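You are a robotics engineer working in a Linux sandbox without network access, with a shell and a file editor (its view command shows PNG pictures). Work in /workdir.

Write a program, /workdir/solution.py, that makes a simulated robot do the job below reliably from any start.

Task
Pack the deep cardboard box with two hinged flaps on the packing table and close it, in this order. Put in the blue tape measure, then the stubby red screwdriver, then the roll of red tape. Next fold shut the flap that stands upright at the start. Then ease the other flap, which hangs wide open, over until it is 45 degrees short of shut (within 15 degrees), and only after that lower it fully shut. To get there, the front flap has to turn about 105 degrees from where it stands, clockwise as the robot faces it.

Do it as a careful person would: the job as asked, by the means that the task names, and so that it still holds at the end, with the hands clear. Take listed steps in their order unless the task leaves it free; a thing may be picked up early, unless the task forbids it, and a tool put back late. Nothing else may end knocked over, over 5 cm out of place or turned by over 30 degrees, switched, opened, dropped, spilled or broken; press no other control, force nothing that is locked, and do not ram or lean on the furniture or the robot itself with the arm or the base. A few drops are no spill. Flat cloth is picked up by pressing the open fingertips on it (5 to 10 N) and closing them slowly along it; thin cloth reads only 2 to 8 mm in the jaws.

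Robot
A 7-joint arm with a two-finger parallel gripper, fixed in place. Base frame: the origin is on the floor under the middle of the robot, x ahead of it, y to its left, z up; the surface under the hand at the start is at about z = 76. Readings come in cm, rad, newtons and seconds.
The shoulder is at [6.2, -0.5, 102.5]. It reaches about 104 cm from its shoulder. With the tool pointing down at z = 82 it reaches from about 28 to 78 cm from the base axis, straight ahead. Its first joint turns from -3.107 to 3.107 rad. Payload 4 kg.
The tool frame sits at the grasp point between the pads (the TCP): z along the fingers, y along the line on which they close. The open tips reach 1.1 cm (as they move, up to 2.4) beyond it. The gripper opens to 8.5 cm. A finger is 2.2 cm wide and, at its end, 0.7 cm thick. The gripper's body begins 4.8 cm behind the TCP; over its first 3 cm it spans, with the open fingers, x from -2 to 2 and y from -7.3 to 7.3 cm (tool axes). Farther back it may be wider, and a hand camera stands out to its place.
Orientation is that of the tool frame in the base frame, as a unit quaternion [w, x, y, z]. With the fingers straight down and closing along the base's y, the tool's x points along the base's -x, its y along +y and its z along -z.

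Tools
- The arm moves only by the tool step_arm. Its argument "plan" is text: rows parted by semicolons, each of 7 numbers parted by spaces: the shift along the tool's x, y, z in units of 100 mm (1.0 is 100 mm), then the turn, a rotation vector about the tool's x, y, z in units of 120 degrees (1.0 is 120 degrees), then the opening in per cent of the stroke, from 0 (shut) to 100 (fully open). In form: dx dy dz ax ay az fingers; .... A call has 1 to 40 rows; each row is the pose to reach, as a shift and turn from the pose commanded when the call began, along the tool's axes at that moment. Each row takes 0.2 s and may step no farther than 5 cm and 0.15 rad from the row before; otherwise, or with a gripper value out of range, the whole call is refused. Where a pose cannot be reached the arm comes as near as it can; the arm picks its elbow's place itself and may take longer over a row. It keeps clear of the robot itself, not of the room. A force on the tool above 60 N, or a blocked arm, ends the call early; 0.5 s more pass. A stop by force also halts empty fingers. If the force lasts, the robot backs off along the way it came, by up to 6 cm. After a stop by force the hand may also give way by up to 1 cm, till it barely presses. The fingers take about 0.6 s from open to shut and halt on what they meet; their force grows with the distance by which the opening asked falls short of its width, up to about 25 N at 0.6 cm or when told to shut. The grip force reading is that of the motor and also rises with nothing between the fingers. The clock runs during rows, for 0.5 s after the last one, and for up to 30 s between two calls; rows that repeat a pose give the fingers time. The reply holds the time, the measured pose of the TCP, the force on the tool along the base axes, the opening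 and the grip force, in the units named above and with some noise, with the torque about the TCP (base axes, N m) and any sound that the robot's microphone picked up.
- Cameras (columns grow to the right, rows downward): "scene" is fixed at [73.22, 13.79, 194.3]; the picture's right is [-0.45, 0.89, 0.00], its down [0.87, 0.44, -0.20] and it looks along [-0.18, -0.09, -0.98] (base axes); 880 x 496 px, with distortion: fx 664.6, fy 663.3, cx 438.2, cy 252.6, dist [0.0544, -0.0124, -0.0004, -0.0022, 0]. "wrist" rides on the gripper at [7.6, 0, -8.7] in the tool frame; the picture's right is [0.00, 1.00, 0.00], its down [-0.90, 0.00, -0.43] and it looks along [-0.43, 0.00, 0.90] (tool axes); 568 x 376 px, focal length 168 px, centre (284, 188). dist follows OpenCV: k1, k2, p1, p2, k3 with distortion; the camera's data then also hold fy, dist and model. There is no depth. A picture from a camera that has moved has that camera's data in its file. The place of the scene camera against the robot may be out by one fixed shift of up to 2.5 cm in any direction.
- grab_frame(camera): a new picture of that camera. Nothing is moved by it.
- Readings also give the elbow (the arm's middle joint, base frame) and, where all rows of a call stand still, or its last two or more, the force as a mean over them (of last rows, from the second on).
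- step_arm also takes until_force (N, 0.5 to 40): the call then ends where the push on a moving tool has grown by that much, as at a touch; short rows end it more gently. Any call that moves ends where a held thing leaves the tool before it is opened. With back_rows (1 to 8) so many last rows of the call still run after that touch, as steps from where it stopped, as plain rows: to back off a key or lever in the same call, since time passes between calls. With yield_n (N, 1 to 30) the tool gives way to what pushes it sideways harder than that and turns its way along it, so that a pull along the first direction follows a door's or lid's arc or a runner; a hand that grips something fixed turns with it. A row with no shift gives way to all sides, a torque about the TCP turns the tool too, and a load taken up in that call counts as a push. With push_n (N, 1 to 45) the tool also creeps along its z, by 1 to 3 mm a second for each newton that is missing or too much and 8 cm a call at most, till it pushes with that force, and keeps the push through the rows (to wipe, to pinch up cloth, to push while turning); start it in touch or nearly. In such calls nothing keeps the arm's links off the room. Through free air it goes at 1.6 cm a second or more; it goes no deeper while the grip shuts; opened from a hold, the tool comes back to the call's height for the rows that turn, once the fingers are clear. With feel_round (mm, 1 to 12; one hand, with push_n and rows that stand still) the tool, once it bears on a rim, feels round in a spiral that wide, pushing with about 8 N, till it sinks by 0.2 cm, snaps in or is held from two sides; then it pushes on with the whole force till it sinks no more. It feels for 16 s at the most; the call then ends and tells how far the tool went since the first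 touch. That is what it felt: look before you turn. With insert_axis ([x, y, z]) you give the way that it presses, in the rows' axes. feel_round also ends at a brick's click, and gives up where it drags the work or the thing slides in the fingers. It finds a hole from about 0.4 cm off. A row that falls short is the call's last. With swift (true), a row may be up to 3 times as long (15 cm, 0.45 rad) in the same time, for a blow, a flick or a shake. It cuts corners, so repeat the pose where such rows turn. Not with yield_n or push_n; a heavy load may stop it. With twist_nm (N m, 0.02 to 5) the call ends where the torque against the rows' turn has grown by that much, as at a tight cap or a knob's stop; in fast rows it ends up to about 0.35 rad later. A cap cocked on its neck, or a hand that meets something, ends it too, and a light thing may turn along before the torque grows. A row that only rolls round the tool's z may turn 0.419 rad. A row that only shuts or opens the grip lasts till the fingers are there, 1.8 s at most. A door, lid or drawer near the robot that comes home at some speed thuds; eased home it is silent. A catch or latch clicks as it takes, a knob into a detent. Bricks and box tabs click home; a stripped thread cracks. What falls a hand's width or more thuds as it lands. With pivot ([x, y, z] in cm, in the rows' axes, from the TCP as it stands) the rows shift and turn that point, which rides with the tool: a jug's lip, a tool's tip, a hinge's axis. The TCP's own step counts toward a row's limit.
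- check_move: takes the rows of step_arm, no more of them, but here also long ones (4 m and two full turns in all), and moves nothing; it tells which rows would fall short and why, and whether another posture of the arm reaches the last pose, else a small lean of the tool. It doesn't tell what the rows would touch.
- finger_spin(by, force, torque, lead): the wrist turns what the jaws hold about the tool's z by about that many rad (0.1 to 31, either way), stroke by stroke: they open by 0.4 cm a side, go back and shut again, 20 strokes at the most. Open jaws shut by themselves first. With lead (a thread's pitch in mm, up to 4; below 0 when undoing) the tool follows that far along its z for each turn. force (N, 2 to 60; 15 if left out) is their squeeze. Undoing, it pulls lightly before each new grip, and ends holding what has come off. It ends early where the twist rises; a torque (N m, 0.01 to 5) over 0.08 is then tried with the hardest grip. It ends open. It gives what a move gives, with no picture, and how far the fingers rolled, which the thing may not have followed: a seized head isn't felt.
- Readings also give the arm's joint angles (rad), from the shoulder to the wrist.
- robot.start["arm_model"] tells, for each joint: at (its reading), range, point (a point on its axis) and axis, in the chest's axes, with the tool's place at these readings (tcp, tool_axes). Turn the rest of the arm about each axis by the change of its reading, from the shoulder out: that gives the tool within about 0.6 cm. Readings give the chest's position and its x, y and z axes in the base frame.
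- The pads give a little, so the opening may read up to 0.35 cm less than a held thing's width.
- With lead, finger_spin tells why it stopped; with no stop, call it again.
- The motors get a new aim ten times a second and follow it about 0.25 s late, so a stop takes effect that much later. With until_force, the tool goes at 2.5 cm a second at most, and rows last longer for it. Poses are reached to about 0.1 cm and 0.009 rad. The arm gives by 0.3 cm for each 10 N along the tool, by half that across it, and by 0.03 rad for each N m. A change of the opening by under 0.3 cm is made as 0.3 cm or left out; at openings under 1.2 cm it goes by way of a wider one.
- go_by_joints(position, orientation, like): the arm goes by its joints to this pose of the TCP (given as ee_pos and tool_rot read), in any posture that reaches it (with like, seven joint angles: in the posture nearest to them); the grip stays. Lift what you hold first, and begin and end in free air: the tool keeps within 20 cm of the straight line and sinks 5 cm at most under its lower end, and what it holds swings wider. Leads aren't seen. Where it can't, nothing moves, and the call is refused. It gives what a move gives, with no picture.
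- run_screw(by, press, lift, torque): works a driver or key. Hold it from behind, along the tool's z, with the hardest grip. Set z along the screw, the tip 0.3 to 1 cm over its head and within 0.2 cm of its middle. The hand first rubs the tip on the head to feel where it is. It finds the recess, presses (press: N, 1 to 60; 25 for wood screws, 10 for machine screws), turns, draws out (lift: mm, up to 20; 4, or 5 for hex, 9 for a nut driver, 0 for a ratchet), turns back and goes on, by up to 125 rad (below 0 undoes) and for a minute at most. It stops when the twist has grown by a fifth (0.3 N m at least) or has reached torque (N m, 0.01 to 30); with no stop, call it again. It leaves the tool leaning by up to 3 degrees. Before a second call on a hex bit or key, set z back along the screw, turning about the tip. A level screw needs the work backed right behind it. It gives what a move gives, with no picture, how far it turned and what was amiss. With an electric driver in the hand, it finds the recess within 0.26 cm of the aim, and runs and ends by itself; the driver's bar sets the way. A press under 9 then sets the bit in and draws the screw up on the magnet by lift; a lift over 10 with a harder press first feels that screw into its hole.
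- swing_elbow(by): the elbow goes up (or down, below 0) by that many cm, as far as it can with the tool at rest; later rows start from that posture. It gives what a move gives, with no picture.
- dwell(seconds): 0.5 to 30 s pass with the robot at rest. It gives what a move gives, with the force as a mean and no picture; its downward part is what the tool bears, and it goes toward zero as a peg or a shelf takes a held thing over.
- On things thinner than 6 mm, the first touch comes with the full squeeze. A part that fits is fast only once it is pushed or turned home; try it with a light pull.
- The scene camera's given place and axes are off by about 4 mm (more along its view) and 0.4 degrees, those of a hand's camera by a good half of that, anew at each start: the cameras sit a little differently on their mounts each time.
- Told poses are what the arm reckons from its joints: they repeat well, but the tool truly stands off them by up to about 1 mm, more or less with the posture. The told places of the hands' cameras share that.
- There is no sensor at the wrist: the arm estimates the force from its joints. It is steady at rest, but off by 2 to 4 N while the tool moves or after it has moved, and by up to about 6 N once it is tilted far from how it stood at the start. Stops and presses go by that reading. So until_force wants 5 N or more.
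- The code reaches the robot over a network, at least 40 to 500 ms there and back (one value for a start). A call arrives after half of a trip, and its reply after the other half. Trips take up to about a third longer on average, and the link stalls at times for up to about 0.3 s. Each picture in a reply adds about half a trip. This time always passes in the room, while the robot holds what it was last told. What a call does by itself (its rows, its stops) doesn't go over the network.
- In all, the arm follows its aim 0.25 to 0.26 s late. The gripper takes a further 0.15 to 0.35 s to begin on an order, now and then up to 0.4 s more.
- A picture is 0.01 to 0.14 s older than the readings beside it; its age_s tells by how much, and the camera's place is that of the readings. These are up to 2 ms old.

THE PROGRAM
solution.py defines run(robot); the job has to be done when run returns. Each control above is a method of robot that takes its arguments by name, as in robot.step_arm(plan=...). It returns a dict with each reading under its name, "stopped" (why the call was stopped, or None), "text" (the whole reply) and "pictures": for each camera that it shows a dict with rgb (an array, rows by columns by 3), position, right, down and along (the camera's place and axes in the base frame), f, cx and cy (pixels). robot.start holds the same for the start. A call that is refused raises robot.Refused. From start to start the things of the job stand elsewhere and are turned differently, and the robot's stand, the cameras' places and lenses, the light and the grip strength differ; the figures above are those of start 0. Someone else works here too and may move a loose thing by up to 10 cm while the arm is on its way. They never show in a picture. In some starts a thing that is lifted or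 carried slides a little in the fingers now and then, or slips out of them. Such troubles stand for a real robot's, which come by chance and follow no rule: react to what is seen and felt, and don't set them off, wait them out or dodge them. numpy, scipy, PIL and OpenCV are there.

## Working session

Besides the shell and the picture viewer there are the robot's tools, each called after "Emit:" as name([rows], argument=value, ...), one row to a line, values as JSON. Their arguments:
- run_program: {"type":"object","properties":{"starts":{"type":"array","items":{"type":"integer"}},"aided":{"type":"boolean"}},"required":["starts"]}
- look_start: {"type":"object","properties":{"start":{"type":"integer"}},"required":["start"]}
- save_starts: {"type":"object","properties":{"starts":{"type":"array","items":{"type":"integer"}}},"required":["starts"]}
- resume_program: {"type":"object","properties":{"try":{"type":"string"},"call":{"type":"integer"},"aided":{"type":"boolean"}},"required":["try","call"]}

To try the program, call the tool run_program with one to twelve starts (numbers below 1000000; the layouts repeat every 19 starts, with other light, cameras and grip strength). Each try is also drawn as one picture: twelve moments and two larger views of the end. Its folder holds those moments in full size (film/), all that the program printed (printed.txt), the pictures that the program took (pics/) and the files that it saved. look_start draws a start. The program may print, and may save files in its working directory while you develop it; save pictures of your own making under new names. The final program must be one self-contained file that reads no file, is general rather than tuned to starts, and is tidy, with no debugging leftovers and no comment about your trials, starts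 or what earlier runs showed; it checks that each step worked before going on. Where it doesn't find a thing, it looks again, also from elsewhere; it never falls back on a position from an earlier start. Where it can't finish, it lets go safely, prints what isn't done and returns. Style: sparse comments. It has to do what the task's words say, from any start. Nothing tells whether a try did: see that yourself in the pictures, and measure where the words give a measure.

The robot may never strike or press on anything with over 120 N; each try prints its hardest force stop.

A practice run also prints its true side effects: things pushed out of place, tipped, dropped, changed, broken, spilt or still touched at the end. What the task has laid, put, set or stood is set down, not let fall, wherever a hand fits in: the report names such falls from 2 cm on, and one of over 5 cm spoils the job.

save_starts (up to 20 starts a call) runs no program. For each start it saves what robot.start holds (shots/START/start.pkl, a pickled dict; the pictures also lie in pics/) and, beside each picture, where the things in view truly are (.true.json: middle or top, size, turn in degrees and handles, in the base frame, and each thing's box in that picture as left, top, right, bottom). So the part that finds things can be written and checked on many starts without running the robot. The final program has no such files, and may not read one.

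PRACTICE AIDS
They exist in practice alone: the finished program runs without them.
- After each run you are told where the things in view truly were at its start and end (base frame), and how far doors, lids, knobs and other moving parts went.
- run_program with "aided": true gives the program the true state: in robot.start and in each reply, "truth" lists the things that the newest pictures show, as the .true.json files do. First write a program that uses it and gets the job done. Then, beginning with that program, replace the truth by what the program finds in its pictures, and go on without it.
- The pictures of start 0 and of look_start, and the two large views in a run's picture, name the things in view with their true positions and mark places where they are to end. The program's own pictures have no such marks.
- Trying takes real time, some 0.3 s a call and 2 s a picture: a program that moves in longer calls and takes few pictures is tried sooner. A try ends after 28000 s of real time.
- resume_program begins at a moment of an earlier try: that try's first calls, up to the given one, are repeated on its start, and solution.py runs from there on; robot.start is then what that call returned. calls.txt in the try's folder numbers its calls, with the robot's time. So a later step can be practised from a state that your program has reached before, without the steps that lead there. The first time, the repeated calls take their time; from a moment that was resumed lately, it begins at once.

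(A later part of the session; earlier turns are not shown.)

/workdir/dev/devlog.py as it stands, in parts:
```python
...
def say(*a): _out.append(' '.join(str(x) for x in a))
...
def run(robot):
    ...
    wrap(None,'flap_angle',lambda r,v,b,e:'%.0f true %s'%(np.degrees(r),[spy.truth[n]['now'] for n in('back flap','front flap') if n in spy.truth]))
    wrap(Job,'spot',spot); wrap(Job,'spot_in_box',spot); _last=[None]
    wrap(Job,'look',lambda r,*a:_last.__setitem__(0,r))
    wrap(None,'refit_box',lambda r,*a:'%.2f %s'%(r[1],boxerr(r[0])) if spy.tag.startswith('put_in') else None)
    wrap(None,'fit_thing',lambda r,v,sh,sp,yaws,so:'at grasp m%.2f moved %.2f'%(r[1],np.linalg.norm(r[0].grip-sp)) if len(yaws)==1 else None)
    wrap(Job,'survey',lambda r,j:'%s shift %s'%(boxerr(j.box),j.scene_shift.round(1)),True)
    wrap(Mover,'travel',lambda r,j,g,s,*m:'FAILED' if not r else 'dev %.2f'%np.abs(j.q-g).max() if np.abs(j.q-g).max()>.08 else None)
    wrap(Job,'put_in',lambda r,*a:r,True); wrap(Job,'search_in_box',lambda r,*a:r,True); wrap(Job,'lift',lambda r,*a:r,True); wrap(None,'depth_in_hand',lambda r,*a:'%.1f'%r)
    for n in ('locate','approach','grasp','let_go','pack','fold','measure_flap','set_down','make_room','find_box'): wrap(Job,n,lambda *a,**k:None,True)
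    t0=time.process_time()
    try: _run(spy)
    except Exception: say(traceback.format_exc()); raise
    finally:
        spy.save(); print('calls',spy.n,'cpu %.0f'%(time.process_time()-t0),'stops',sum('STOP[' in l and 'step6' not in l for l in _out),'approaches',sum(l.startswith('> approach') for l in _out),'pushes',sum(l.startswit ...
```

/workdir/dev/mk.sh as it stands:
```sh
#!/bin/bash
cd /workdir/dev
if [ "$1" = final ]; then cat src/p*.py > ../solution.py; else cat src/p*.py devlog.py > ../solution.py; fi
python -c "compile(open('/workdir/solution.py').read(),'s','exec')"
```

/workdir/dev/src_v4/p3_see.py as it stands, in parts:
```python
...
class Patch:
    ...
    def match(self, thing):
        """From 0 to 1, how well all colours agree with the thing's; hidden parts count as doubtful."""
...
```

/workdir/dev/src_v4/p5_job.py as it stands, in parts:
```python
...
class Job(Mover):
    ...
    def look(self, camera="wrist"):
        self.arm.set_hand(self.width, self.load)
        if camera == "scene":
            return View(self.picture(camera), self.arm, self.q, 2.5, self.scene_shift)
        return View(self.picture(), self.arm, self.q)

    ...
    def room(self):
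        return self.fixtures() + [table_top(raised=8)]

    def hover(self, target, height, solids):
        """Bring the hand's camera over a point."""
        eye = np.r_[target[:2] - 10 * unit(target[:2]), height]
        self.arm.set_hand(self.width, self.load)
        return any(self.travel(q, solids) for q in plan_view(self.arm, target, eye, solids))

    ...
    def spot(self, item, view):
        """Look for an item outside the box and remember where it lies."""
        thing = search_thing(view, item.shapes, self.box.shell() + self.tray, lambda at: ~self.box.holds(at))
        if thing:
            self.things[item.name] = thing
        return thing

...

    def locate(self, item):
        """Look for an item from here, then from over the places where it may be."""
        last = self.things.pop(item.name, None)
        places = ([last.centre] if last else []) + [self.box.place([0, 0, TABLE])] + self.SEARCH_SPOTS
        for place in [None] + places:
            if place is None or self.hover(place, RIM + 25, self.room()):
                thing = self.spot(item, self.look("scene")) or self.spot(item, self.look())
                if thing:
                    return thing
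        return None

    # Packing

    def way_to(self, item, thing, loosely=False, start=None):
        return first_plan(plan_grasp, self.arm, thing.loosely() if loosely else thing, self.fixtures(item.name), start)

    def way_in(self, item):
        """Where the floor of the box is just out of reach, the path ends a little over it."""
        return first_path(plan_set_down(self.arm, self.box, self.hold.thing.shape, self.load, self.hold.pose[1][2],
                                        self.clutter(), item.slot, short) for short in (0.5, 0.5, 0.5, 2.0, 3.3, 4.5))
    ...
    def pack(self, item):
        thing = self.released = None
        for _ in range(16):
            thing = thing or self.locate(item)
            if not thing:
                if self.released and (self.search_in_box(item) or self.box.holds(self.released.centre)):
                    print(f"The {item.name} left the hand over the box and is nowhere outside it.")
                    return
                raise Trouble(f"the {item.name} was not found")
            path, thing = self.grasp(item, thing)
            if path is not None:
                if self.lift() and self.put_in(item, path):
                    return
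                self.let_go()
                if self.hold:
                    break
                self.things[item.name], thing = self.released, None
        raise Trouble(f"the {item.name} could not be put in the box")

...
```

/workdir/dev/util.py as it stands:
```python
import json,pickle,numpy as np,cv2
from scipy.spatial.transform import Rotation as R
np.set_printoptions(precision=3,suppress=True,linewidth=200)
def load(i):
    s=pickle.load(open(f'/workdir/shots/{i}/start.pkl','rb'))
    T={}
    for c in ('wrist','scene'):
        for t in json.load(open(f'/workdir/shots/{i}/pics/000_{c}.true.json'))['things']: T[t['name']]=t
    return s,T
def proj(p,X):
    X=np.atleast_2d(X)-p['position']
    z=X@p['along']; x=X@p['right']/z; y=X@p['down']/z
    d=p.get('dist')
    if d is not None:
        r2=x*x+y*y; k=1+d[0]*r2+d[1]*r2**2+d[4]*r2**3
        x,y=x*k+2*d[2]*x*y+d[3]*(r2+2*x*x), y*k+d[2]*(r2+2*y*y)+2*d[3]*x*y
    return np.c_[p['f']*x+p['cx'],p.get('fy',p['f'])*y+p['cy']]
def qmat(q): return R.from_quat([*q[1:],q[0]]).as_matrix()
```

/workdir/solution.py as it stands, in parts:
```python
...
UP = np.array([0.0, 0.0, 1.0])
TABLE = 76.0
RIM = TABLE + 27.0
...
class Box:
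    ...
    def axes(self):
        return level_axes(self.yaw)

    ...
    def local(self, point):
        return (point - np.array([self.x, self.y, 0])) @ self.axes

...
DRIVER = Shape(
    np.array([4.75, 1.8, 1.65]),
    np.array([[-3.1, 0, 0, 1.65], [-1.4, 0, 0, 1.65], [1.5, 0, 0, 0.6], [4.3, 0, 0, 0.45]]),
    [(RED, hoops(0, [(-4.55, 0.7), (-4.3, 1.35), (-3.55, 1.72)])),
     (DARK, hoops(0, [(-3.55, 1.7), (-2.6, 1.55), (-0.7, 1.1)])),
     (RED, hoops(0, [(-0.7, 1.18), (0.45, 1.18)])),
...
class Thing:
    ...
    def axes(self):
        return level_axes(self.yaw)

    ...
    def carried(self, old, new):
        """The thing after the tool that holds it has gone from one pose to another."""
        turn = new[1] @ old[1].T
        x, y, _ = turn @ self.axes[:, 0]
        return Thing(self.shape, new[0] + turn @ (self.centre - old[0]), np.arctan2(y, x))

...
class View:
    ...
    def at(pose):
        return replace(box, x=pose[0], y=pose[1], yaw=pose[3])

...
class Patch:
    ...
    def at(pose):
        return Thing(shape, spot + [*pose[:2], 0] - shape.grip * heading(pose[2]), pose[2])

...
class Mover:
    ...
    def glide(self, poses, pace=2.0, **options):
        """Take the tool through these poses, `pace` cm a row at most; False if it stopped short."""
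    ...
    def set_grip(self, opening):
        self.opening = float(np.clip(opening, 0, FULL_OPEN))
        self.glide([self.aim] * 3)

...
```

```bash
cd /workdir/dev; awk '/pack:screwdriver/{p=1} p' ../runs/030_start103/dev.txt | grep -v "go_b.*dq 0.0[0-9] $" | cut -c1-200 | head -130
```

```text
> pack:screwdriver
> locate:screwdriver
  #31 picture scene locate:screwdriver
spot screwdriver s0 m0.78 err 1.45 2deg true [45.5, 2.5, 77.6] tilt 0
> grasp:screwdriver
best_path gap 4.75
> approach:screwdriver
  #32 step t82.8 [88.48, 0.47, 111.25] F[-1.4, -0.2, 0.3] w6.21 g0 
  #37 picture wrist approach:screwdriver
spot screwdriver s0 m0.90 err 0.27 1deg true [45.5, 2.5, 77.6] tilt 0
spot roll of tape NONE true [59.2, -10.8, 76.9] tilt 0
best_path gap 4.75
  #38 step10 t96.7 [45.76, 5.0, 78.7] F[-0.9, -0.2, 1.6] w6.21 g0 
  #39 picture wrist approach:screwdriver
fit_thing at grasp m0.92 moved 0.07
  #40 step t99.1 [45.76, 5.0, 78.69] F[-0.6, -0.7, 1.1] w3.55 g38 
best_path gap 1.76
> lift
  #41 picture wrist lift
  #42 step t102.3 [45.58, 4.91, 89.74] F[-1.3, -0.4, -1.5] w3.55 g38 
  #43 picture wrist lift
depth_in_hand -0.0
depth_in_hand -0.0
lift True
> put_in:screwdriver
  #48 go_b t112.5 [78.07, 9.86, 114.97] F[-0.2, 0.0, -0.8] w0.32 g3 dq 0.98 geo 13.8 q6 1.20 d[ 0.  -0.3 -0.   0.5  0.1 -0.1  1. ] STOP[the held thing left the tool; the commanded pose is now the meas
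travel FAILED
put_in False
> let_go
> locate:screwdriver
  #49 picture scene locate:screwdriver
spot screwdriver NONE true [75.2, 3.5, 77.8] tilt 103
  #50 picture wrist locate:screwdriver
spot screwdriver NONE true [75.3, 3.5, 77.8] tilt 100
  #52 picture scene locate:screwdriver
spot screwdriver NONE true [75.3, 3.5, 77.8] tilt 100
  #53 picture wrist locate:screwdriver
spot screwdriver NONE true [75.3, 3.5, 77.8] tilt 100
  #55 picture scene locate:screwdriver
spot screwdriver NONE true [75.3, 3.5, 77.8] tilt 100
  #56 picture wrist locate:screwdriver
spot screwdriver NONE true [75.3, 3.5, 77.8] tilt 100
  #60 picture scene locate:screwdriver
spot screwdriver NONE true [75.3, 3.5, 77.8] tilt 100
  #61 picture wrist locate:screwdriver
spot screwdriver NONE true [75.3, 3.5, 77.8] tilt 100
  #64 picture scene locate:screwdriver
spot screwdriver NONE true [75.3, 3.5, 77.8] tilt 100
  #65 picture wrist locate:screwdriver
spot screwdriver NONE true [75.3, 3.5, 77.8] tilt 100
  #69 picture scene locate:screwdriver
spot screwdriver NONE true [75.3, 3.5, 77.8] tilt 100
  #70 picture wrist locate:screwdriver
spot screwdriver NONE true [75.3, 3.5, 77.8] tilt 100
  #73 picture scene locate:screwdriver
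spot screwdriver NONE true [75.3, 3.5, 77.8] tilt 100
  #74 picture wrist locate:screwdriver
spot screwdriver NONE true [75.3, 3.5, 77.8] tilt 100
  #76 picture scene locate:screwdriver
spot screwdriver NONE true [75.3, 3.5, 77.8] tilt 100
  #77 picture wrist locate:screwdriver
spot screwdriver NONE true [75.3, 3.5, 77.8] tilt 100
  #80 go_b t154.6 [12.1, 40.5, 117.53] F[1.1, -1.4, -0.1] w0.00 g30 dq 0.11 
travel dev 0.11
  #81 picture scene locate:screwdriver
spot screwdriver NONE true [75.3, 3.5, 77.8] tilt 100
  #82 picture wrist locate:screwdriver
spot screwdriver s0 m0.69 err 22.77 -2deg true [75.3, 3.5, 77.8] tilt 100
> grasp:screwdriver
best_path FAILED
best_path FAILED
best_path FAILED
> make_room:screwdriver
  #85 picture wrist make_room:screwdriver
spot screwdriver NONE true [75.3, 3.5, 77.8] tilt 100
spot roll of tape s0 m0.95 err 0.18 0deg true [59.2, -10.8, 76.9] tilt 0
> locate:screwdriver
  #86 picture scene locate:screwdriver
spot screwdriver NONE true [75.3, 3.5, 77.8] tilt 100
  #87 picture wrist locate:screwdriver
spot screwdriver NONE true [75.3, 3.5, 77.8] tilt 100
  #90 picture scene locate:screwdriver
spot screwdriver NONE true [75.3, 3.5, 77.8] tilt 100
  #91 picture wrist locate:screwdriver
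spot screwdriver NONE true [75.3, 3.5, 77.8] tilt 100
  #94 picture scene locate:screwdriver
spot screwdriver NONE true [75.3, 3.5, 77.8] tilt 100
  #95 picture wrist locate:screwdriver
spot screwdriver NONE true [75.3, 3.5, 77.8] tilt 100
  #99 picture scene locate:screwdriver
spot screwdriver NONE true [75.3, 3.5, 77.8] tilt 100
  #100 picture wrist locate:screwdriver
spot screwdriver NONE true [75.3, 3.5, 77.8] tilt 100
  #103 picture scene locate:screwdriver
spot screwdriver NONE true [75.3, 3.5, 77.8] tilt 100
  #104 picture wrist locate:screwdriver
spot screwdriver NONE true [75.3, 3.5, 77.8] tilt 100
  #108 picture scene locate:screwdriver
spot screwdriver NONE true [75.3, 3.5, 77.8] tilt 100
  #109 picture wrist locate:screwdriver
spot screwdriver NONE true [75.3, 3.5, 77.8] tilt 100
  #112 picture scene locate:screwdriver
spot screwdriver NONE true [75.3, 3.5, 77.8] tilt 100
  #113 picture wrist locate:screwdriver
spot screwdriver NONE true [75.3, 3.5, 77.8] tilt 100
  #115 picture scene locate:screwdriver
spot screwdriver NONE true [75.3, 3.5, 77.8] tilt 100
  #116 picture wrist locate:screwdriver
spot screwdriver NONE true [75.3, 3.5, 77.8] tilt 100
  #119 go_b t212.5 [12.12, 40.45, 117.58] F[1.1, -0.5, -0.4] w0.00 g30 dq 0.17 geo 0.2 q6 1.37 d[-0.2  0.  -0.2 -0.   0.   0.  -0. ] 
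travel dev 0.17
  #120 picture scene locate:screwdriver
spot screwdriver NONE true [75.3, 3.5, 77.8] tilt 100
  #121 picture wrist locate:screwdriver
spot screwdriver s0 m0.69 err 22.94 -6deg true [75.3, 3.5, 77.8] tilt 100
> grasp:screwdriver
best_path FAILED
best_path FAILED
best_path FAILED
> make_room:screwdriver
  #124 picture wrist make_room:screwdriver
spot screwdriver NONE true [75.3, 3.5, 77.8] tilt 100
spot roll of tape s0 m0.96 err 0.22 0deg true [59.2, -10.8, 76.9] tilt 0
> locate:screwdriver
  #125 picture scene locate:screwdriver
spot screwdriver NONE true [75.3, 3.5, 77.8] tilt 100
  #126 picture wrist locate:screwdriver
spot screwdriver NONE true [75.3, 3.5, 77.8] tilt 100
  #129 picture scene locate:screwdriver
spot screwdriver NONE true [75.3, 3.5, 77.8] tilt 100
```

View /workdir/runs/030_start103/film.png

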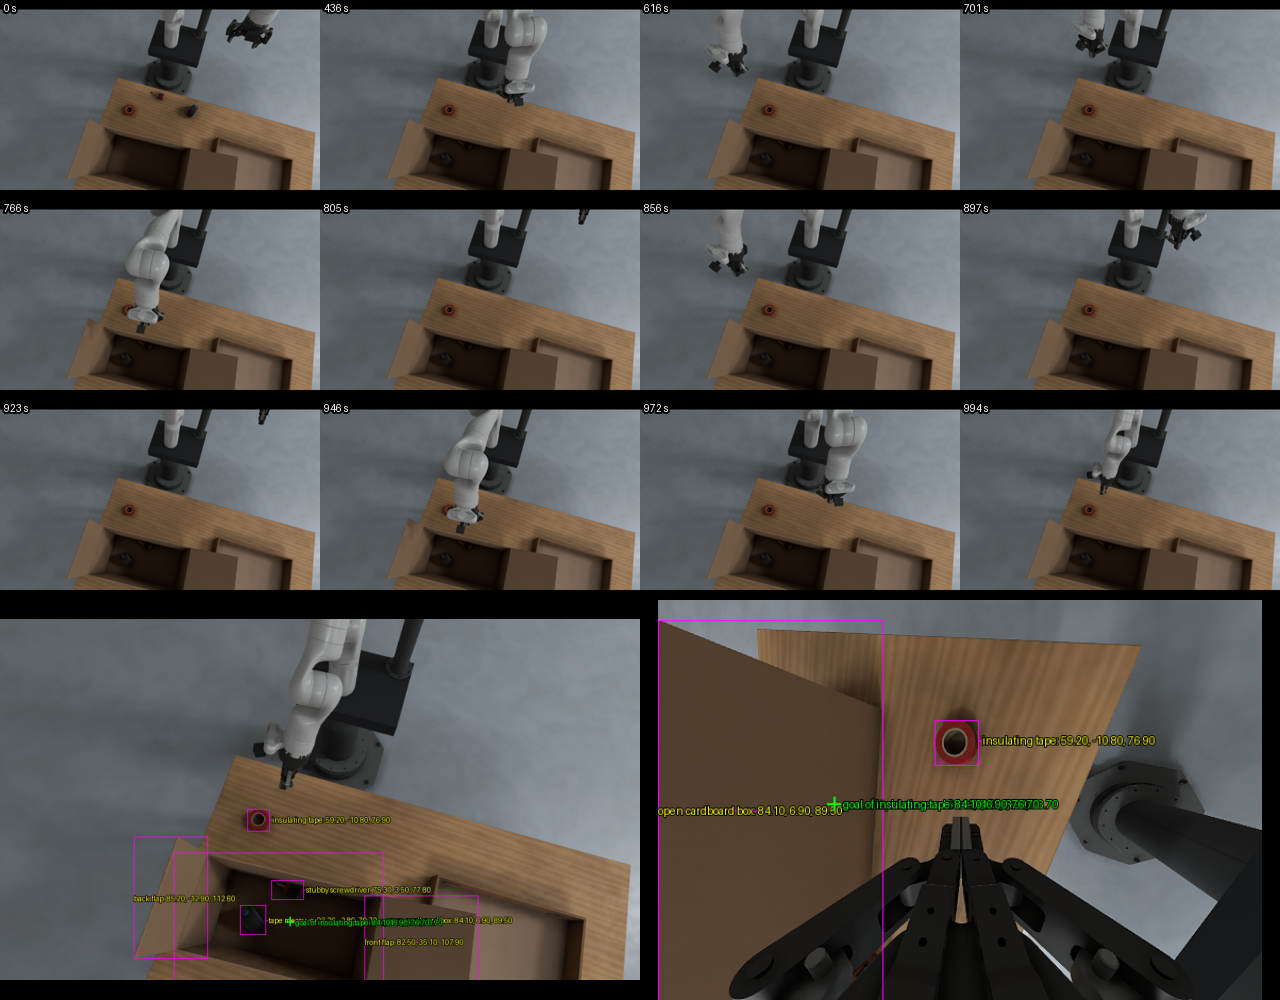

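```bash
cd /workdir/runs; python - <<'E'
import glob,re
n=0;bad=[]
for f in sorted(glob.glob('0[12]*/dev.txt'))+sorted(glob.glob('030*/dev.txt')):
    if f[:3]<'019': continue
    L=open(f).read().split('\n'); pic=''
    for l in L:
        if 'picture' in l: pic=l.strip()
        m=re.match(r'(spot\S*) (.*?) s(\d) m(\S+) err (\S+)',l)
        if m:
            n+=1
            if float(m[5])>4: bad.append((f[:-8],pic,l[:110]))
print(n,len(bad))
seen=set()
for b in bad:
    k=(b[0],b[2][:22])
    if k not in seen: seen.add(k); print(*b)
E
cat /workdir/dev/lib.py
```

```text
1370 54
020_start31 #15 picture wrist approach:measure spot screwdriver s0 m0.80 err 4.45 172deg true [40.4, 24.8, 77.6] tilt 0
020_start33 #149 picture wrist search_in_box:screwdriver spot_in_box screwdriver s0 m0.57 err 94.95 -76deg true [-13.8, 90.4, 1.0] tilt 154
020_start34 #67 picture wrist approach:screwdriver spot tape measure s0 m0.71 err 42.11 -42deg true [75.6, 5.4, 78.0] tilt 90
021_start40 #37 picture wrist make_room:screwdriver spot screwdriver s0 m0.80 err 4.24 -177deg true [59.4, 8.7, 77.6] tilt 0
021_start41 #41 picture wrist locate:screwdriver spot screwdriver s0 m0.77 err 4.10 137deg true [44.7, 5.5, 77.9] tilt 34
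021_start46 #46 picture scene locate:screwdriver spot screwdriver s0 m0.77 err 4.71 164deg true [69.2, 2.8, 77.4] tilt 78
021_start48 #43 picture wrist locate:screwdriver spot screwdriver s0 m0.76 err 4.49 -175deg true [41.5, -9.4, 77.6] tilt 0
022_start37 #73 picture wrist approach:screwdriver spot screwdriver s0 m0.81 err 4.25 -179deg true [58.2, 6.3, 76.9] tilt 166
022_start41 #39 picture wrist make_room:screwdriver spot screwdriver s0 m0.77 err 4.34 -179deg true [56.9, 6.4, 77.7] tilt 20
022_start41 #99 picture wrist put_in:screwdriver spot_in_box screwdriver s0 m0.47 err 4.15 -177deg true [69.4, -2.6, 78.0] tilt 22
023_start57 #13 picture wrist approach:measure spot screwdriver s0 m0.67 err 19.18 175deg true [33.1, 1.2, 77.6] tilt 0
023_start58 #41 picture wrist approach:screwdriver spot screwdriver s0 m0.76 err 4.10 -178deg true [71.2, 5.4, 77.6] tilt 0
023_start59 #5 picture scene survey spot screwdriver s0 m0.71 err 4.07 -176deg true [44.1, 13.8, 77.6] tilt 0
023_start60 #14 picture wrist approach:measure spot screwdriver s0 m0.71 err 4.44 -157deg true [33.0, -10.9, 77.6] tilt 0
024_start61 #5 picture scene survey spot screwdriver s0 m0.68 err 4.15 -178deg true [48.4, -5.2, 77.6] tilt 0
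024_start64 #4 picture scene survey spot screwdriver s0 m0.77 err 4.34 -169deg true [60.7, -29.3, 77.6] tilt 0
024_start66 #29 picture wrist approach:measure spot screwdriver s0 m0.65 err 45.65 -38deg true [47.6, 33.5, 77.6] tilt 0
024_start68 #5 picture scene survey spot tape measure s0 m0.67 err 51.16 33deg true [49.6, 17.0, 79.3] tilt 1
024_start70 #5 picture scene survey spot screwdriver s0 m0.71 err 4.33 175deg true [42.1, 52.7, 77.6] tilt 0
024_start71 #46 picture scene locate:screwdriver spot screwdriver s0 m0.87 err 4.03 -24deg true [20.4, 40.6, 78.3] tilt 107
025_start75 #10 picture wrist approach:measure spot screwdriver s0 m0.70 err 4.12 -177deg true [48.0, 1.6, 77.6] tilt 0
025_start76 #12 picture wrist approach:measure spot screwdriver s0 m0.68 err 20.75 178deg true [33.1, 1.2, 77.6] tilt 0
025_start79 #33 picture scene locate:screwdriver spot screwdriver s0 m0.69 err 4.27 -164deg true [33.0, -10.9, 77.6] tilt 0
025_start81 #5 picture scene survey spot screwdriver s0 m0.66 err 4.19 179deg true [47.8, 10.3, 77.6] tilt 0
025_start83 #5 picture scene survey spot screwdriver s0 m0.72 err 4.45 -166deg true [60.7, -29.3, 77.6] tilt 0
026_start86 #5 picture scene survey spot screwdriver s0 m0.71 err 4.25 171deg true [59.9, 18.7, 77.6] tilt 0
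026_start89 #5 picture scene survey spot screwdriver s0 m0.69 err 4.01 178deg true [42.1, 52.7, 77.6] tilt 0
030_start103 #82 picture wrist locate:screwdriver spot screwdriver s0 m0.69 err 22.77 -2deg true [75.3, 3.5, 77.8] tilt 100
import glob
from util import *
for f in sorted(glob.glob('/workdir/dev/src/p*.py')): exec(compile(open(f).read(),f,'exec'))
def true_box(T):
    b=np.array(T['back flap']['pivot']); f=np.array(T['front flap']['pivot']); c=T['open cardboard box']['centre']
    m=(b+f+np.array(c))/3
    return Box(m[0],m[1],np.arctan2(f[1]-b[1],f[0]-b[0]),np.radians(T['back flap']['now']),np.radians(T['front flap']['now']))
def draw_solid(im,p,s,col,K=1):
    import itertools
    C=np.array(list(itertools.product((-1,1),repeat=3)))
    X=s.centre+(C*s.half)@s.axes.T
    for a in range(8):
        for b in range(a):
            if (C[a]!=C[b]).sum()==1:
                L=np.linspace(X[a],X[b],12); L=L[(L-p['position'])@p['along']>2]
                if len(L)>1: cv2.polylines(im,[np.int32(((proj(p,L)+.5)*K-.5)*16)],False,col,1,cv2.LINE_AA,4)
def draw_arm(im,p,arm,q,K=1):
    B=arm.balls(arm.posture(np.array(q))); uv=(proj(p,B)+.5)*K-.5; z=(B-p['position'])@p['along']
    m=np.zeros(im.shape[:2],np.uint8)
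    for c,r,zz in zip(uv,arm.radius,z):
        if zz>3: cv2.circle(m,tuple(np.int32(c*16)),int(r*p['f']/zz*K*16),255,-1,8,4)
    cv2.drawContours(im,cv2.findContours(m,cv2.RETR_LIST,cv2.CHAIN_APPROX_NONE)[0],-1,(0,255,0),1)
def true_things(T):
    out=[]
    for n,sh in (('tape measure',MEASURE),('stubby screwdriver',DRIVER),('insulating tape',ROLL)):
        out.append(Thing(sh,np.r_[T[n]['centre'][:2],TABLE+sh.half[2]],np.radians(T[n]['yaw'])))
    return out
def logs(run):
    d=pickle.load(open(f'/workdir/runs/{run}/log.pkl','rb'))
    for l in d['log']: l['pic']['rgb']=cv2.imdecode(l['pic']['rgb'],1)
    return d['start'],d['log']
def sheet(ims,cols,path='/tmp/a.png'):
    ims=list(ims)
    while len(ims)%cols: ims.append(np.zeros_like(ims[0]))
    cv2.imwrite(path,np.vstack([np.hstack(ims[r:r+cols]) for r in range(0,len(ims),cols)]))
def lab(im,t):
    im=np.ascontiguousarray(im); cv2.putText(im,str(t),(4,16),0,.55,(0,255,255),1,cv2.LINE_AA); return im
```

```bash
cd /workdir/dev; python - <<'E'
p='src/p5_job.py'; s=open(p).read()
old=s[s.index('    def locate(self, item):'):s.index('    # Packing')]
new='''    def sightings(self, item):
        """Look for an item from here, then from over the places where it may be. A far sighting may be false."""
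        last = self.things.pop(item.name, None)
        places = ([last.centre] if last else []) + [self.box.place([0, 0, TABLE])] + self.SEARCH_SPOTS
        for place in [None] + places:
            if place is None or self.hover(place, RIM + 25, self.room()):
                views = [self.look("scene"), self.look()]
                yield from filter(None, (self.spot(item, view) for view in views))

'''
s=s.replace(old,new)
s=s.replace('''        thing = self.released = None
        for _ in range(16):
            thing = thing or self.locate(item)
''','''        thing = self.released = None
        sightings = self.sightings(item)
        for _ in range(30):
            thing = thing or next(sightings, None)
''')
s=s.replace('''                self.things[item.name], thing = self.released, None
''','''                self.things[item.name], thing, sightings = self.released, None, self.sightings(item)
''')
open(p,'w').write(s)
d=open('devlog.py').read().replace("for n in ('locate','approach'","for n in ('approach'"); open('devlog.py','w').write(d)
E
sed -n '/def pack/,/# Closing/p' src/p5_job.py; cat inj_drop_lift.py
cat > inj_drop_box.py <<'E'

# let the screwdriver fall just inside the near wall
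_carry=Job.carry
_done=[]
def _drop(self,goal):
    ok=_carry(self,goal)
    if ok and self.hold.thing.shape is DRIVER and not _done:
        _done.append(1); at=self.box.local(self.hold.thing.carried(self.hold.pose,(self.tcp,self.tool)).centre)
        side=-np.sign(self.box.axes[:,1]@[self.box.x,self.box.y,0])
        self.glide([(self.tcp+3*UP+self.box.axes@[-at[0],side*6-at[1],0],self.tool)])
        say('INJECT drop'); self.set_grip(6); self.set_grip(0)
        return False
    return ok
Job.carry=_drop
E
cat src/p*.py devlog.py inj_drop_box.py > ../solution.py; python -c "compile(open('/workdir/solution.py').read(),'s','exec')"
```

```text
    def pack(self, item):
        thing = self.released = None
        sightings = self.sightings(item)
        for _ in range(30):
            thing = thing or next(sightings, None)
            if not thing:
                if self.released and (self.search_in_box(item) or self.box.holds(self.released.centre)):
                    print(f"The {item.name} left the hand over the box and is nowhere outside it.")
                    return
                raise Trouble(f"the {item.name} was not found")
            path, thing = self.grasp(item, thing)
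            if path is not None:
                if self.lift() and self.put_in(item, path):
                    return
                self.let_go()
                if self.hold:
                    break
                self.things[item.name], thing, sightings = self.released, None, self.sightings(item)
        raise Trouble(f"the {item.name} could not be put in the box")

    # Closing

_lift=Job.lift; _dropped=set()
def _drop_lift(self):
    ok=_lift(self)
    k=int(abs(self.hold.thing.shape.half.prod())) if self.hold else None
    if ok and k not in _dropped:
        _dropped.add(k); say('INJECT drop')
        tcp,tool=self.aim
        self.glide([(tcp+4*UP,tool@Rotation.from_rotvec([0.25,0.15,0]).as_matrix())])
        self.set_grip(8.5); self.set_grip(0)
        return False
    return ok
Job.lift=_drop_lift
Job.fold=lambda *a:None
```

```bash
cd /workdir/dev; python - <<'E'
p='src/p5_job.py'; s=open(p).read()
s=s.replace('''                views = [self.look("scene"), self.look()]
                yield from filter(None, (self.spot(item, view) for view in views))
''','''                for view in (self.look("scene"), self.look()):
                    if self.spot(item, view):
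                        yield self.things[item.name]
                        self.things.pop(item.name, None)
''')
open(p,'w').write(s)
E
sed -n '/def sightings/,/# Packing/p' src/p5_job.py; cat src/p*.py devlog.py inj_drop_box.py > ../solution.py; python -c "compile(open('/workdir/solution.py').read(),'s','exec')"
```

```text
    def sightings(self, item):
        """Look for an item from here, then from over the places where it may be. A far sighting may be false."""
        last = self.things.pop(item.name, None)
        places = ([last.centre] if last else []) + [self.box.place([0, 0, TABLE])] + self.SEARCH_SPOTS
        for place in [None] + places:
            if place is None or self.hover(place, RIM + 25, self.room()):
                for view in (self.look("scene"), self.look()):
                    if self.spot(item, view):
                        yield self.things[item.name]
                        self.things.pop(item.name, None)

    # Packing
```

Emit:
run_program(starts=[103,57,76,66], aided=true)

```text
start 103: the program ran to its end; ended at 433 s after 205 calls; force stops 0; side effects: stubby screwdriver was dropped, not set down; stubby screwdriver was let fall 36 cm into its place; picture: runs/031_start103/film.png
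truly, at the start (base frame, cm): tape measure middle [49.5, 25.0, 79.3], turned 159.0 degrees; open cardboard box middle [84.1, 6.9, 89.5], turned -177.0 degrees; stubby screwdriver middle [45.5, 2.5, 77.6], turned -98.0 degrees; insulating tape middle [59.2, -10.8, 76.9], turned 104.0 degrees; back flap middle [85.2, -12.9, 112.6], turned to 90.0 degrees (shut 0.0, open 170.0); front flap middle [82.5, 35.0, 107.9], turned to 150.3 degrees (shut 0.0, open 170.0)
truly, at the end (base frame, cm): open cardboard box middle [84.1, 6.9, 89.5], turned -177.0 degrees; stubby screwdriver middle [80.5, 6.7, 78.1], turned -149.0 degrees; back flap middle [84.7, -3.4, 103.1], turned to -0.0 degrees (shut 0.0, open 170.0); front flap middle [83.5, 17.0, 103.3], turned to 1.2 degrees (shut 0.0, open 170.0)
truly, parts that move: back flap turns from 0 (shut) to 170 (open) degrees: 90 at the start, -0 to 90 on the way, -0 at the end; front flap turns from 0 (shut) to 170 (open) degrees: 150.3 at the start, 1.2 to 150.7 on the way, 1.2 at the end
The screwdriver left the hand over the box and is nowhere outside it.
The box is packed and shut.
calls 205 cpu 41 stops 1 approaches 5 pushes 3

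start 57: the program ran to its end; ended at 352 s after 179 calls; force stops 0; side effects: stubby screwdriver was dropped, not set down; stubby screwdriver was let fall 34 cm into its place; picture: runs/031_start57/film.png
truly, at the start (base frame, cm): tape measure middle [47.8, 12.8, 79.3], turned 79.0 degrees; open cardboard box middle [75.5, 9.6, 89.5], turned -156.0 degrees; stubby screwdriver middle [33.1, 1.2, 77.6], turned 77.0 degrees; insulating tape middle [43.0, -16.1, 76.9], turned -177.0 degrees; back flap middle [83.6, -8.5, 112.6], turned to 90.0 degrees (shut 0.0, open 170.0); front flap middle [64.0, 35.4, 107.9], turned to 150.3 degrees (shut 0.0, open 170.0)
truly, at the end (base frame, cm): open cardboard box middle [75.5, 9.6, 89.5], turned -156.0 degrees; stubby screwdriver middle [71.8, 2.6, 78.0], turned -117.0 degrees; insulating tape middle [73.5, 9.2, 78.9], turned -167.0 degrees; back flap middle [79.7, 0.2, 103.1], turned to 0.1 degrees (shut 0.0, open 170.0); front flap middle [71.4, 18.8, 103.2], turned to 0.5 degrees (shut 0.0, open 170.0)
truly, parts that move: back flap turns from 0 (shut) to 170 (open) degrees: 90 at the start, 0.1 to 90 on the way, 0.1 at the end; front flap turns from 0 (shut) to 170 (open) degrees: 150.3 at the start, 0.5 to 150.7 on the way, 0.5 at the end
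The screwdriver left the hand over the box and is nowhere outside it.
The box is packed and shut.
calls 179 cpu 37 stops 0 approaches 3 pushes 3

start 76: the program ran to its end; ended at 394 s after 170 calls; force stops 0; side effects: stubby screwdriver was dropped, not set down; stubby screwdriver was let fall 36 cm into its place; picture: runs/031_start76/film.png
truly, at the start (base frame, cm): tape measure middle [47.8, 12.8, 79.3], turned 79.0 degrees; open cardboard box middle [75.5, 9.6, 89.5], turned -156.0 degrees; stubby screwdriver middle [33.1, 1.2, 77.6], turned 77.0 degrees; insulating tape middle [43.0, -16.1, 76.9], turned -177.0 degrees; back flap middle [83.6, -8.5, 112.6], turned to 90.0 degrees (shut 0.0, open 170.0); front flap middle [64.0, 35.4, 107.9], turned to 150.3 degrees (shut 0.0, open 170.0)
truly, at the end (base frame, cm): open cardboard box middle [75.5, 9.6, 89.5], turned -156.0 degrees; insulating tape middle [73.3, 12.4, 77.3], turned 174.0 degrees; back flap middle [79.7, 0.2, 103.2], turned to 0.1 degrees (shut 0.0, open 170.0); front flap middle [71.4, 18.8, 103.3], turned to 0.8 degrees (shut 0.0, open 170.0)
truly, parts that move: back flap turns from 0 (shut) to 170 (open) degrees: 90 at the start, 0.1 to 90 on the way, 0.1 at the end; front flap turns from 0 (shut) to 170 (open) degrees: 150.3 at the start, 0.8 to 150.7 on the way, 0.8 at the end
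The screwdriver left the hand over the box and is nowhere outside it.
The box is packed and shut.
calls 170 cpu 32 stops 0 approaches 3 pushes 3

start 66: the program ran to its end; ended at 475 s after 183 calls; force stops 0; side effects: stubby screwdriver was dropped, not set down; stubby screwdriver was let fall 35 cm into its place; picture: runs/031_start66/film.png
truly, at the start (base frame, cm): tape measure middle [47.7, 20.1, 79.3], turned -177.0 degrees; open cardboard box middle [81.6, -1.4, 89.5], turned 173.0 degrees; stubby screwdriver middle [47.6, 33.5, 77.6], turned -66.0 degrees; insulating tape middle [50.1, -11.2, 76.9], turned -24.0 degrees; back flap middle [79.1, -21.0, 112.6], turned to 90.0 degrees (shut 0.0, open 170.0); front flap middle [85.2, 26.6, 107.9], turned to 150.3 degrees (shut 0.0, open 170.0)
truly, at the end (base frame, cm): open cardboard box middle [81.6, -1.4, 89.5], turned 173.0 degrees; stubby screwdriver middle [77.9, -1.4, 77.7], turned -131.0 degrees; insulating tape middle [86.4, -2.2, 77.3], turned 178.0 degrees; back flap middle [80.3, -11.6, 103.1], turned to 0.0 degrees (shut 0.0, open 170.0); front flap middle [82.9, 8.6, 103.2], turned to 0.3 degrees (shut 0.0, open 170.0)
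truly, parts that move: back flap turns from 0 (shut) to 170 (open) degrees: 90 at the start, 0 to 90 on the way, 0 at the end; front flap turns from 0 (shut) to 170 (open) degrees: 150.3 at the start, 0.3 to 150.7 on the way, 0.3 at the end
The screwdriver left the hand over the box and is nowhere outside it.
The box is packed and shut.
calls 183 cpu 42 stops 0 approaches 5 pushes 3
```

```bash
cd /workdir/runs; for r in 031_*; do echo == $r; awk '/INJECT/{p=1} /> fold/{p=0} p' $r/dev.txt | grep -v "go_b\|picture\|NONE\|step\|^depth\|^> lift\|^> grasp\|^best" | cut -c1-150; done
```

```text
== 031_start103
INJECT drop
put_in False
> let_go
travel dev 0.23
spot screwdriver s0 m0.71 err 28.89 37deg true [80.5, 6.7, 78.1] tilt 42
> make_room:screwdriver
spot roll of tape s0 m0.96 err 0.25 0deg true [59.2, -10.8, 76.9] tilt 0
travel dev 0.34
> search_in_box:screwdriver
spot_in_box screwdriver s0 m0.81 err 0.47 -3deg true [80.5, 6.7, 78.1] tilt 42
search_in_box True
> pack:tape
spot roll of tape s0 m0.91 err 0.21 0deg true [59.2, -10.8, 76.9] tilt 0
> approach:tape
spot roll of tape s0 m0.96 err 0.14 0deg true [59.2, -10.8, 76.9] tilt 0
fit_thing at grasp m0.97 moved 0.07
lift True
> put_in:tape
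refit_box 0.48 err [0.32 0.16] -0.3deg
> set_down
spot_in_box roll of tape s0 m0.83 err 0.14 0deg true [88.5, 11.9, 77.3] tilt 0
put_in True
== 031_start57
INJECT drop
put_in False
> let_go
travel dev 0.18
travel dev 1.12
> search_in_box:screwdriver
search_in_box False
> pack:tape
spot roll of tape s0 m0.92 err 0.54 0deg true [43.0, -16.1, 76.9] tilt 0
> approach:tape
spot roll of tape s0 m0.96 err 0.35 0deg true [43.0, -16.1, 76.9] tilt 0
fit_thing at grasp m0.97 moved 0.05
lift True
> put_in:tape
refit_box 0.55 err [-0.1   0.02] 0.3deg
> set_down
spot_in_box roll of tape s0 m0.74 err 1.13 0deg true [73.5, 9.2, 78.9] tilt 36
put_in True
== 031_start66
INJECT drop
put_in False
> let_go
travel dev 0.17
travel dev 1.12
> search_in_box:screwdriver
spot_in_box screwdriver s0 m0.66 err 0.26 -8deg true [77.9, -1.4, 77.7] tilt 114
search_in_box True
> pack:tape
spot roll of tape s0 m0.92 err 0.78 0deg true [50.1, -11.2, 76.9] tilt 0
> approach:tape
spot roll of tape s0 m0.93 err 0.21 0deg true [50.1, -11.2, 76.9] tilt 0
fit_thing at grasp m0.91 moved 0.07
lift True
> put_in:tape
refit_box 0.49 err [0.1  0.13] -0.4deg
> set_down
spot_in_box roll of tape s1 m0.74 err 0.51 -109deg true [86.4, -2.2, 77.3] tilt 0
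put_in True
== 031_start76
INJECT drop
put_in False
> let_go
travel dev 0.23
travel dev 1.08
> search_in_box:screwdriver
spot_in_box screwdriver s0 m0.63 err 3.85 -179deg true [73.0, 3.3, 77.8] tilt 100
search_in_box True
> pack:tape
spot roll of tape s0 m0.93 err 0.97 0deg true [43.0, -16.1, 76.9] tilt 0
> approach:tape
spot roll of tape s0 m0.94 err 0.27 0deg true [43.0, -16.1, 76.9] tilt 0
fit_thing at grasp m0.93 moved 0.10
lift True
> put_in:tape
refit_box 0.51 err [-0.33 -0.14] 0.0deg
> set_down
spot_in_box roll of tape s0 m0.90 err 0.30 0deg true [73.3, 12.4, 77.3] tilt 0
put_in True
```

```bash
cd /workdir/runs; for r in 031_start57 031_start66 031_start76; do grep -B3 -A3 "travel dev 1\." $r/dev.txt | cut -c1-170; done; grep -h " geo " 02[3-9]*/dev.txt 03*/dev.txt | grep -v STOP | sed 's/.*geo \([0-9.]*\).*/\1/' | sort -n | tail -12 | tr '\n' ' '
```

```text
  #97 go_b t168.2 [46.94, -0.04, 117.52] F[0.8, 0.7, 0.0] w0.00 g24 dq 0.55 geo 0.5 q6 1.36 d[ 0.5 -0.   0.6  0.  -0.  -0.   0. ] 
  #98 go_b t172.0 [37.07, -26.75, 117.49] F[-0.1, 1.7, 0.3] w0.00 g24 dq 0.83 geo 0.7 q6 1.36 d[ 0.8 -0.   0.8  0.  -0.  -0.   0. ] 
  #99 go_b t176.4 [12.2, -40.53, 117.5] F[-0.4, 0.5, 1.2] w0.00 g24 dq 1.12 geo 1.0 q6 1.37 d[ 1.1 -0.   1.1  0.  -0.   0.   0. ] 
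travel dev 1.12
  #100 picture scene pack:screwdriver
  #101 picture wrist pack:screwdriver
spot screwdriver NONE true [71.8, 2.6, 78.0] tilt 0
  #104 go_b t243.8 [46.94, -0.06, 117.46] F[-1.1, 4.4, 0.4] w0.00 g26 dq 0.55 geo 0.5 q6 1.36 d[ 0.5 -0.   0.6  0.  -0.  -0.   0. ] 
  #105 go_b t248.0 [37.08, -26.68, 117.48] F[0.3, 1.4, 0.3] w0.00 g26 dq 0.83 geo 0.8 q6 1.37 d[ 0.8 -0.   0.8  0.  -0.   0.   0. ] 
  #106 go_b t252.9 [12.2, -40.53, 117.46] F[-0.2, 1.4, -0.4] w0.00 g25 dq 1.12 geo 1.0 q6 1.37 d[ 1.1 -0.   1.1  0.  -0.   0.   0. ] 
travel dev 1.12
  #107 picture scene pack:screwdriver
  #108 picture wrist pack:screwdriver
spot screwdriver NONE true [77.9, -1.4, 77.7] tilt 114
  #93 go_b t195.3 [46.9, 0.01, 117.42] F[0.3, 1.3, -1.5] w0.00 g29 dq 0.54 geo 0.4 q6 1.36 d[ 0.5 -0.   0.5  0.  -0.  -0.   0. ] 
  #94 go_b t199.2 [37.12, -26.71, 117.49] F[0.5, 0.9, -1.3] w0.00 g29 dq 0.81 geo 0.8 q6 1.37 d[ 0.8 -0.   0.8  0.  -0.   0.   0. ] 
  #95 go_b t203.8 [12.21, -40.51, 117.48] F[2.2, 1.4, 0.3] w0.00 g29 dq 1.08 geo 1.0 q6 1.37 d[ 1.1 -0.   1.1  0.  -0.   0.   0. ] 
travel dev 1.08
  #96 picture scene pack:screwdriver
  #97 picture wrist pack:screwdriver
spot screwdriver NONE true [73.0, 3.3, 77.8] tilt 100
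0.3 0.4 0.4 0.5 0.5 0.7 0.8 0.8 1.0 1.0 1.0 1.5 
```

```bash
cd /workdir/dev; ./mk.sh
```

```text
(no output)
```

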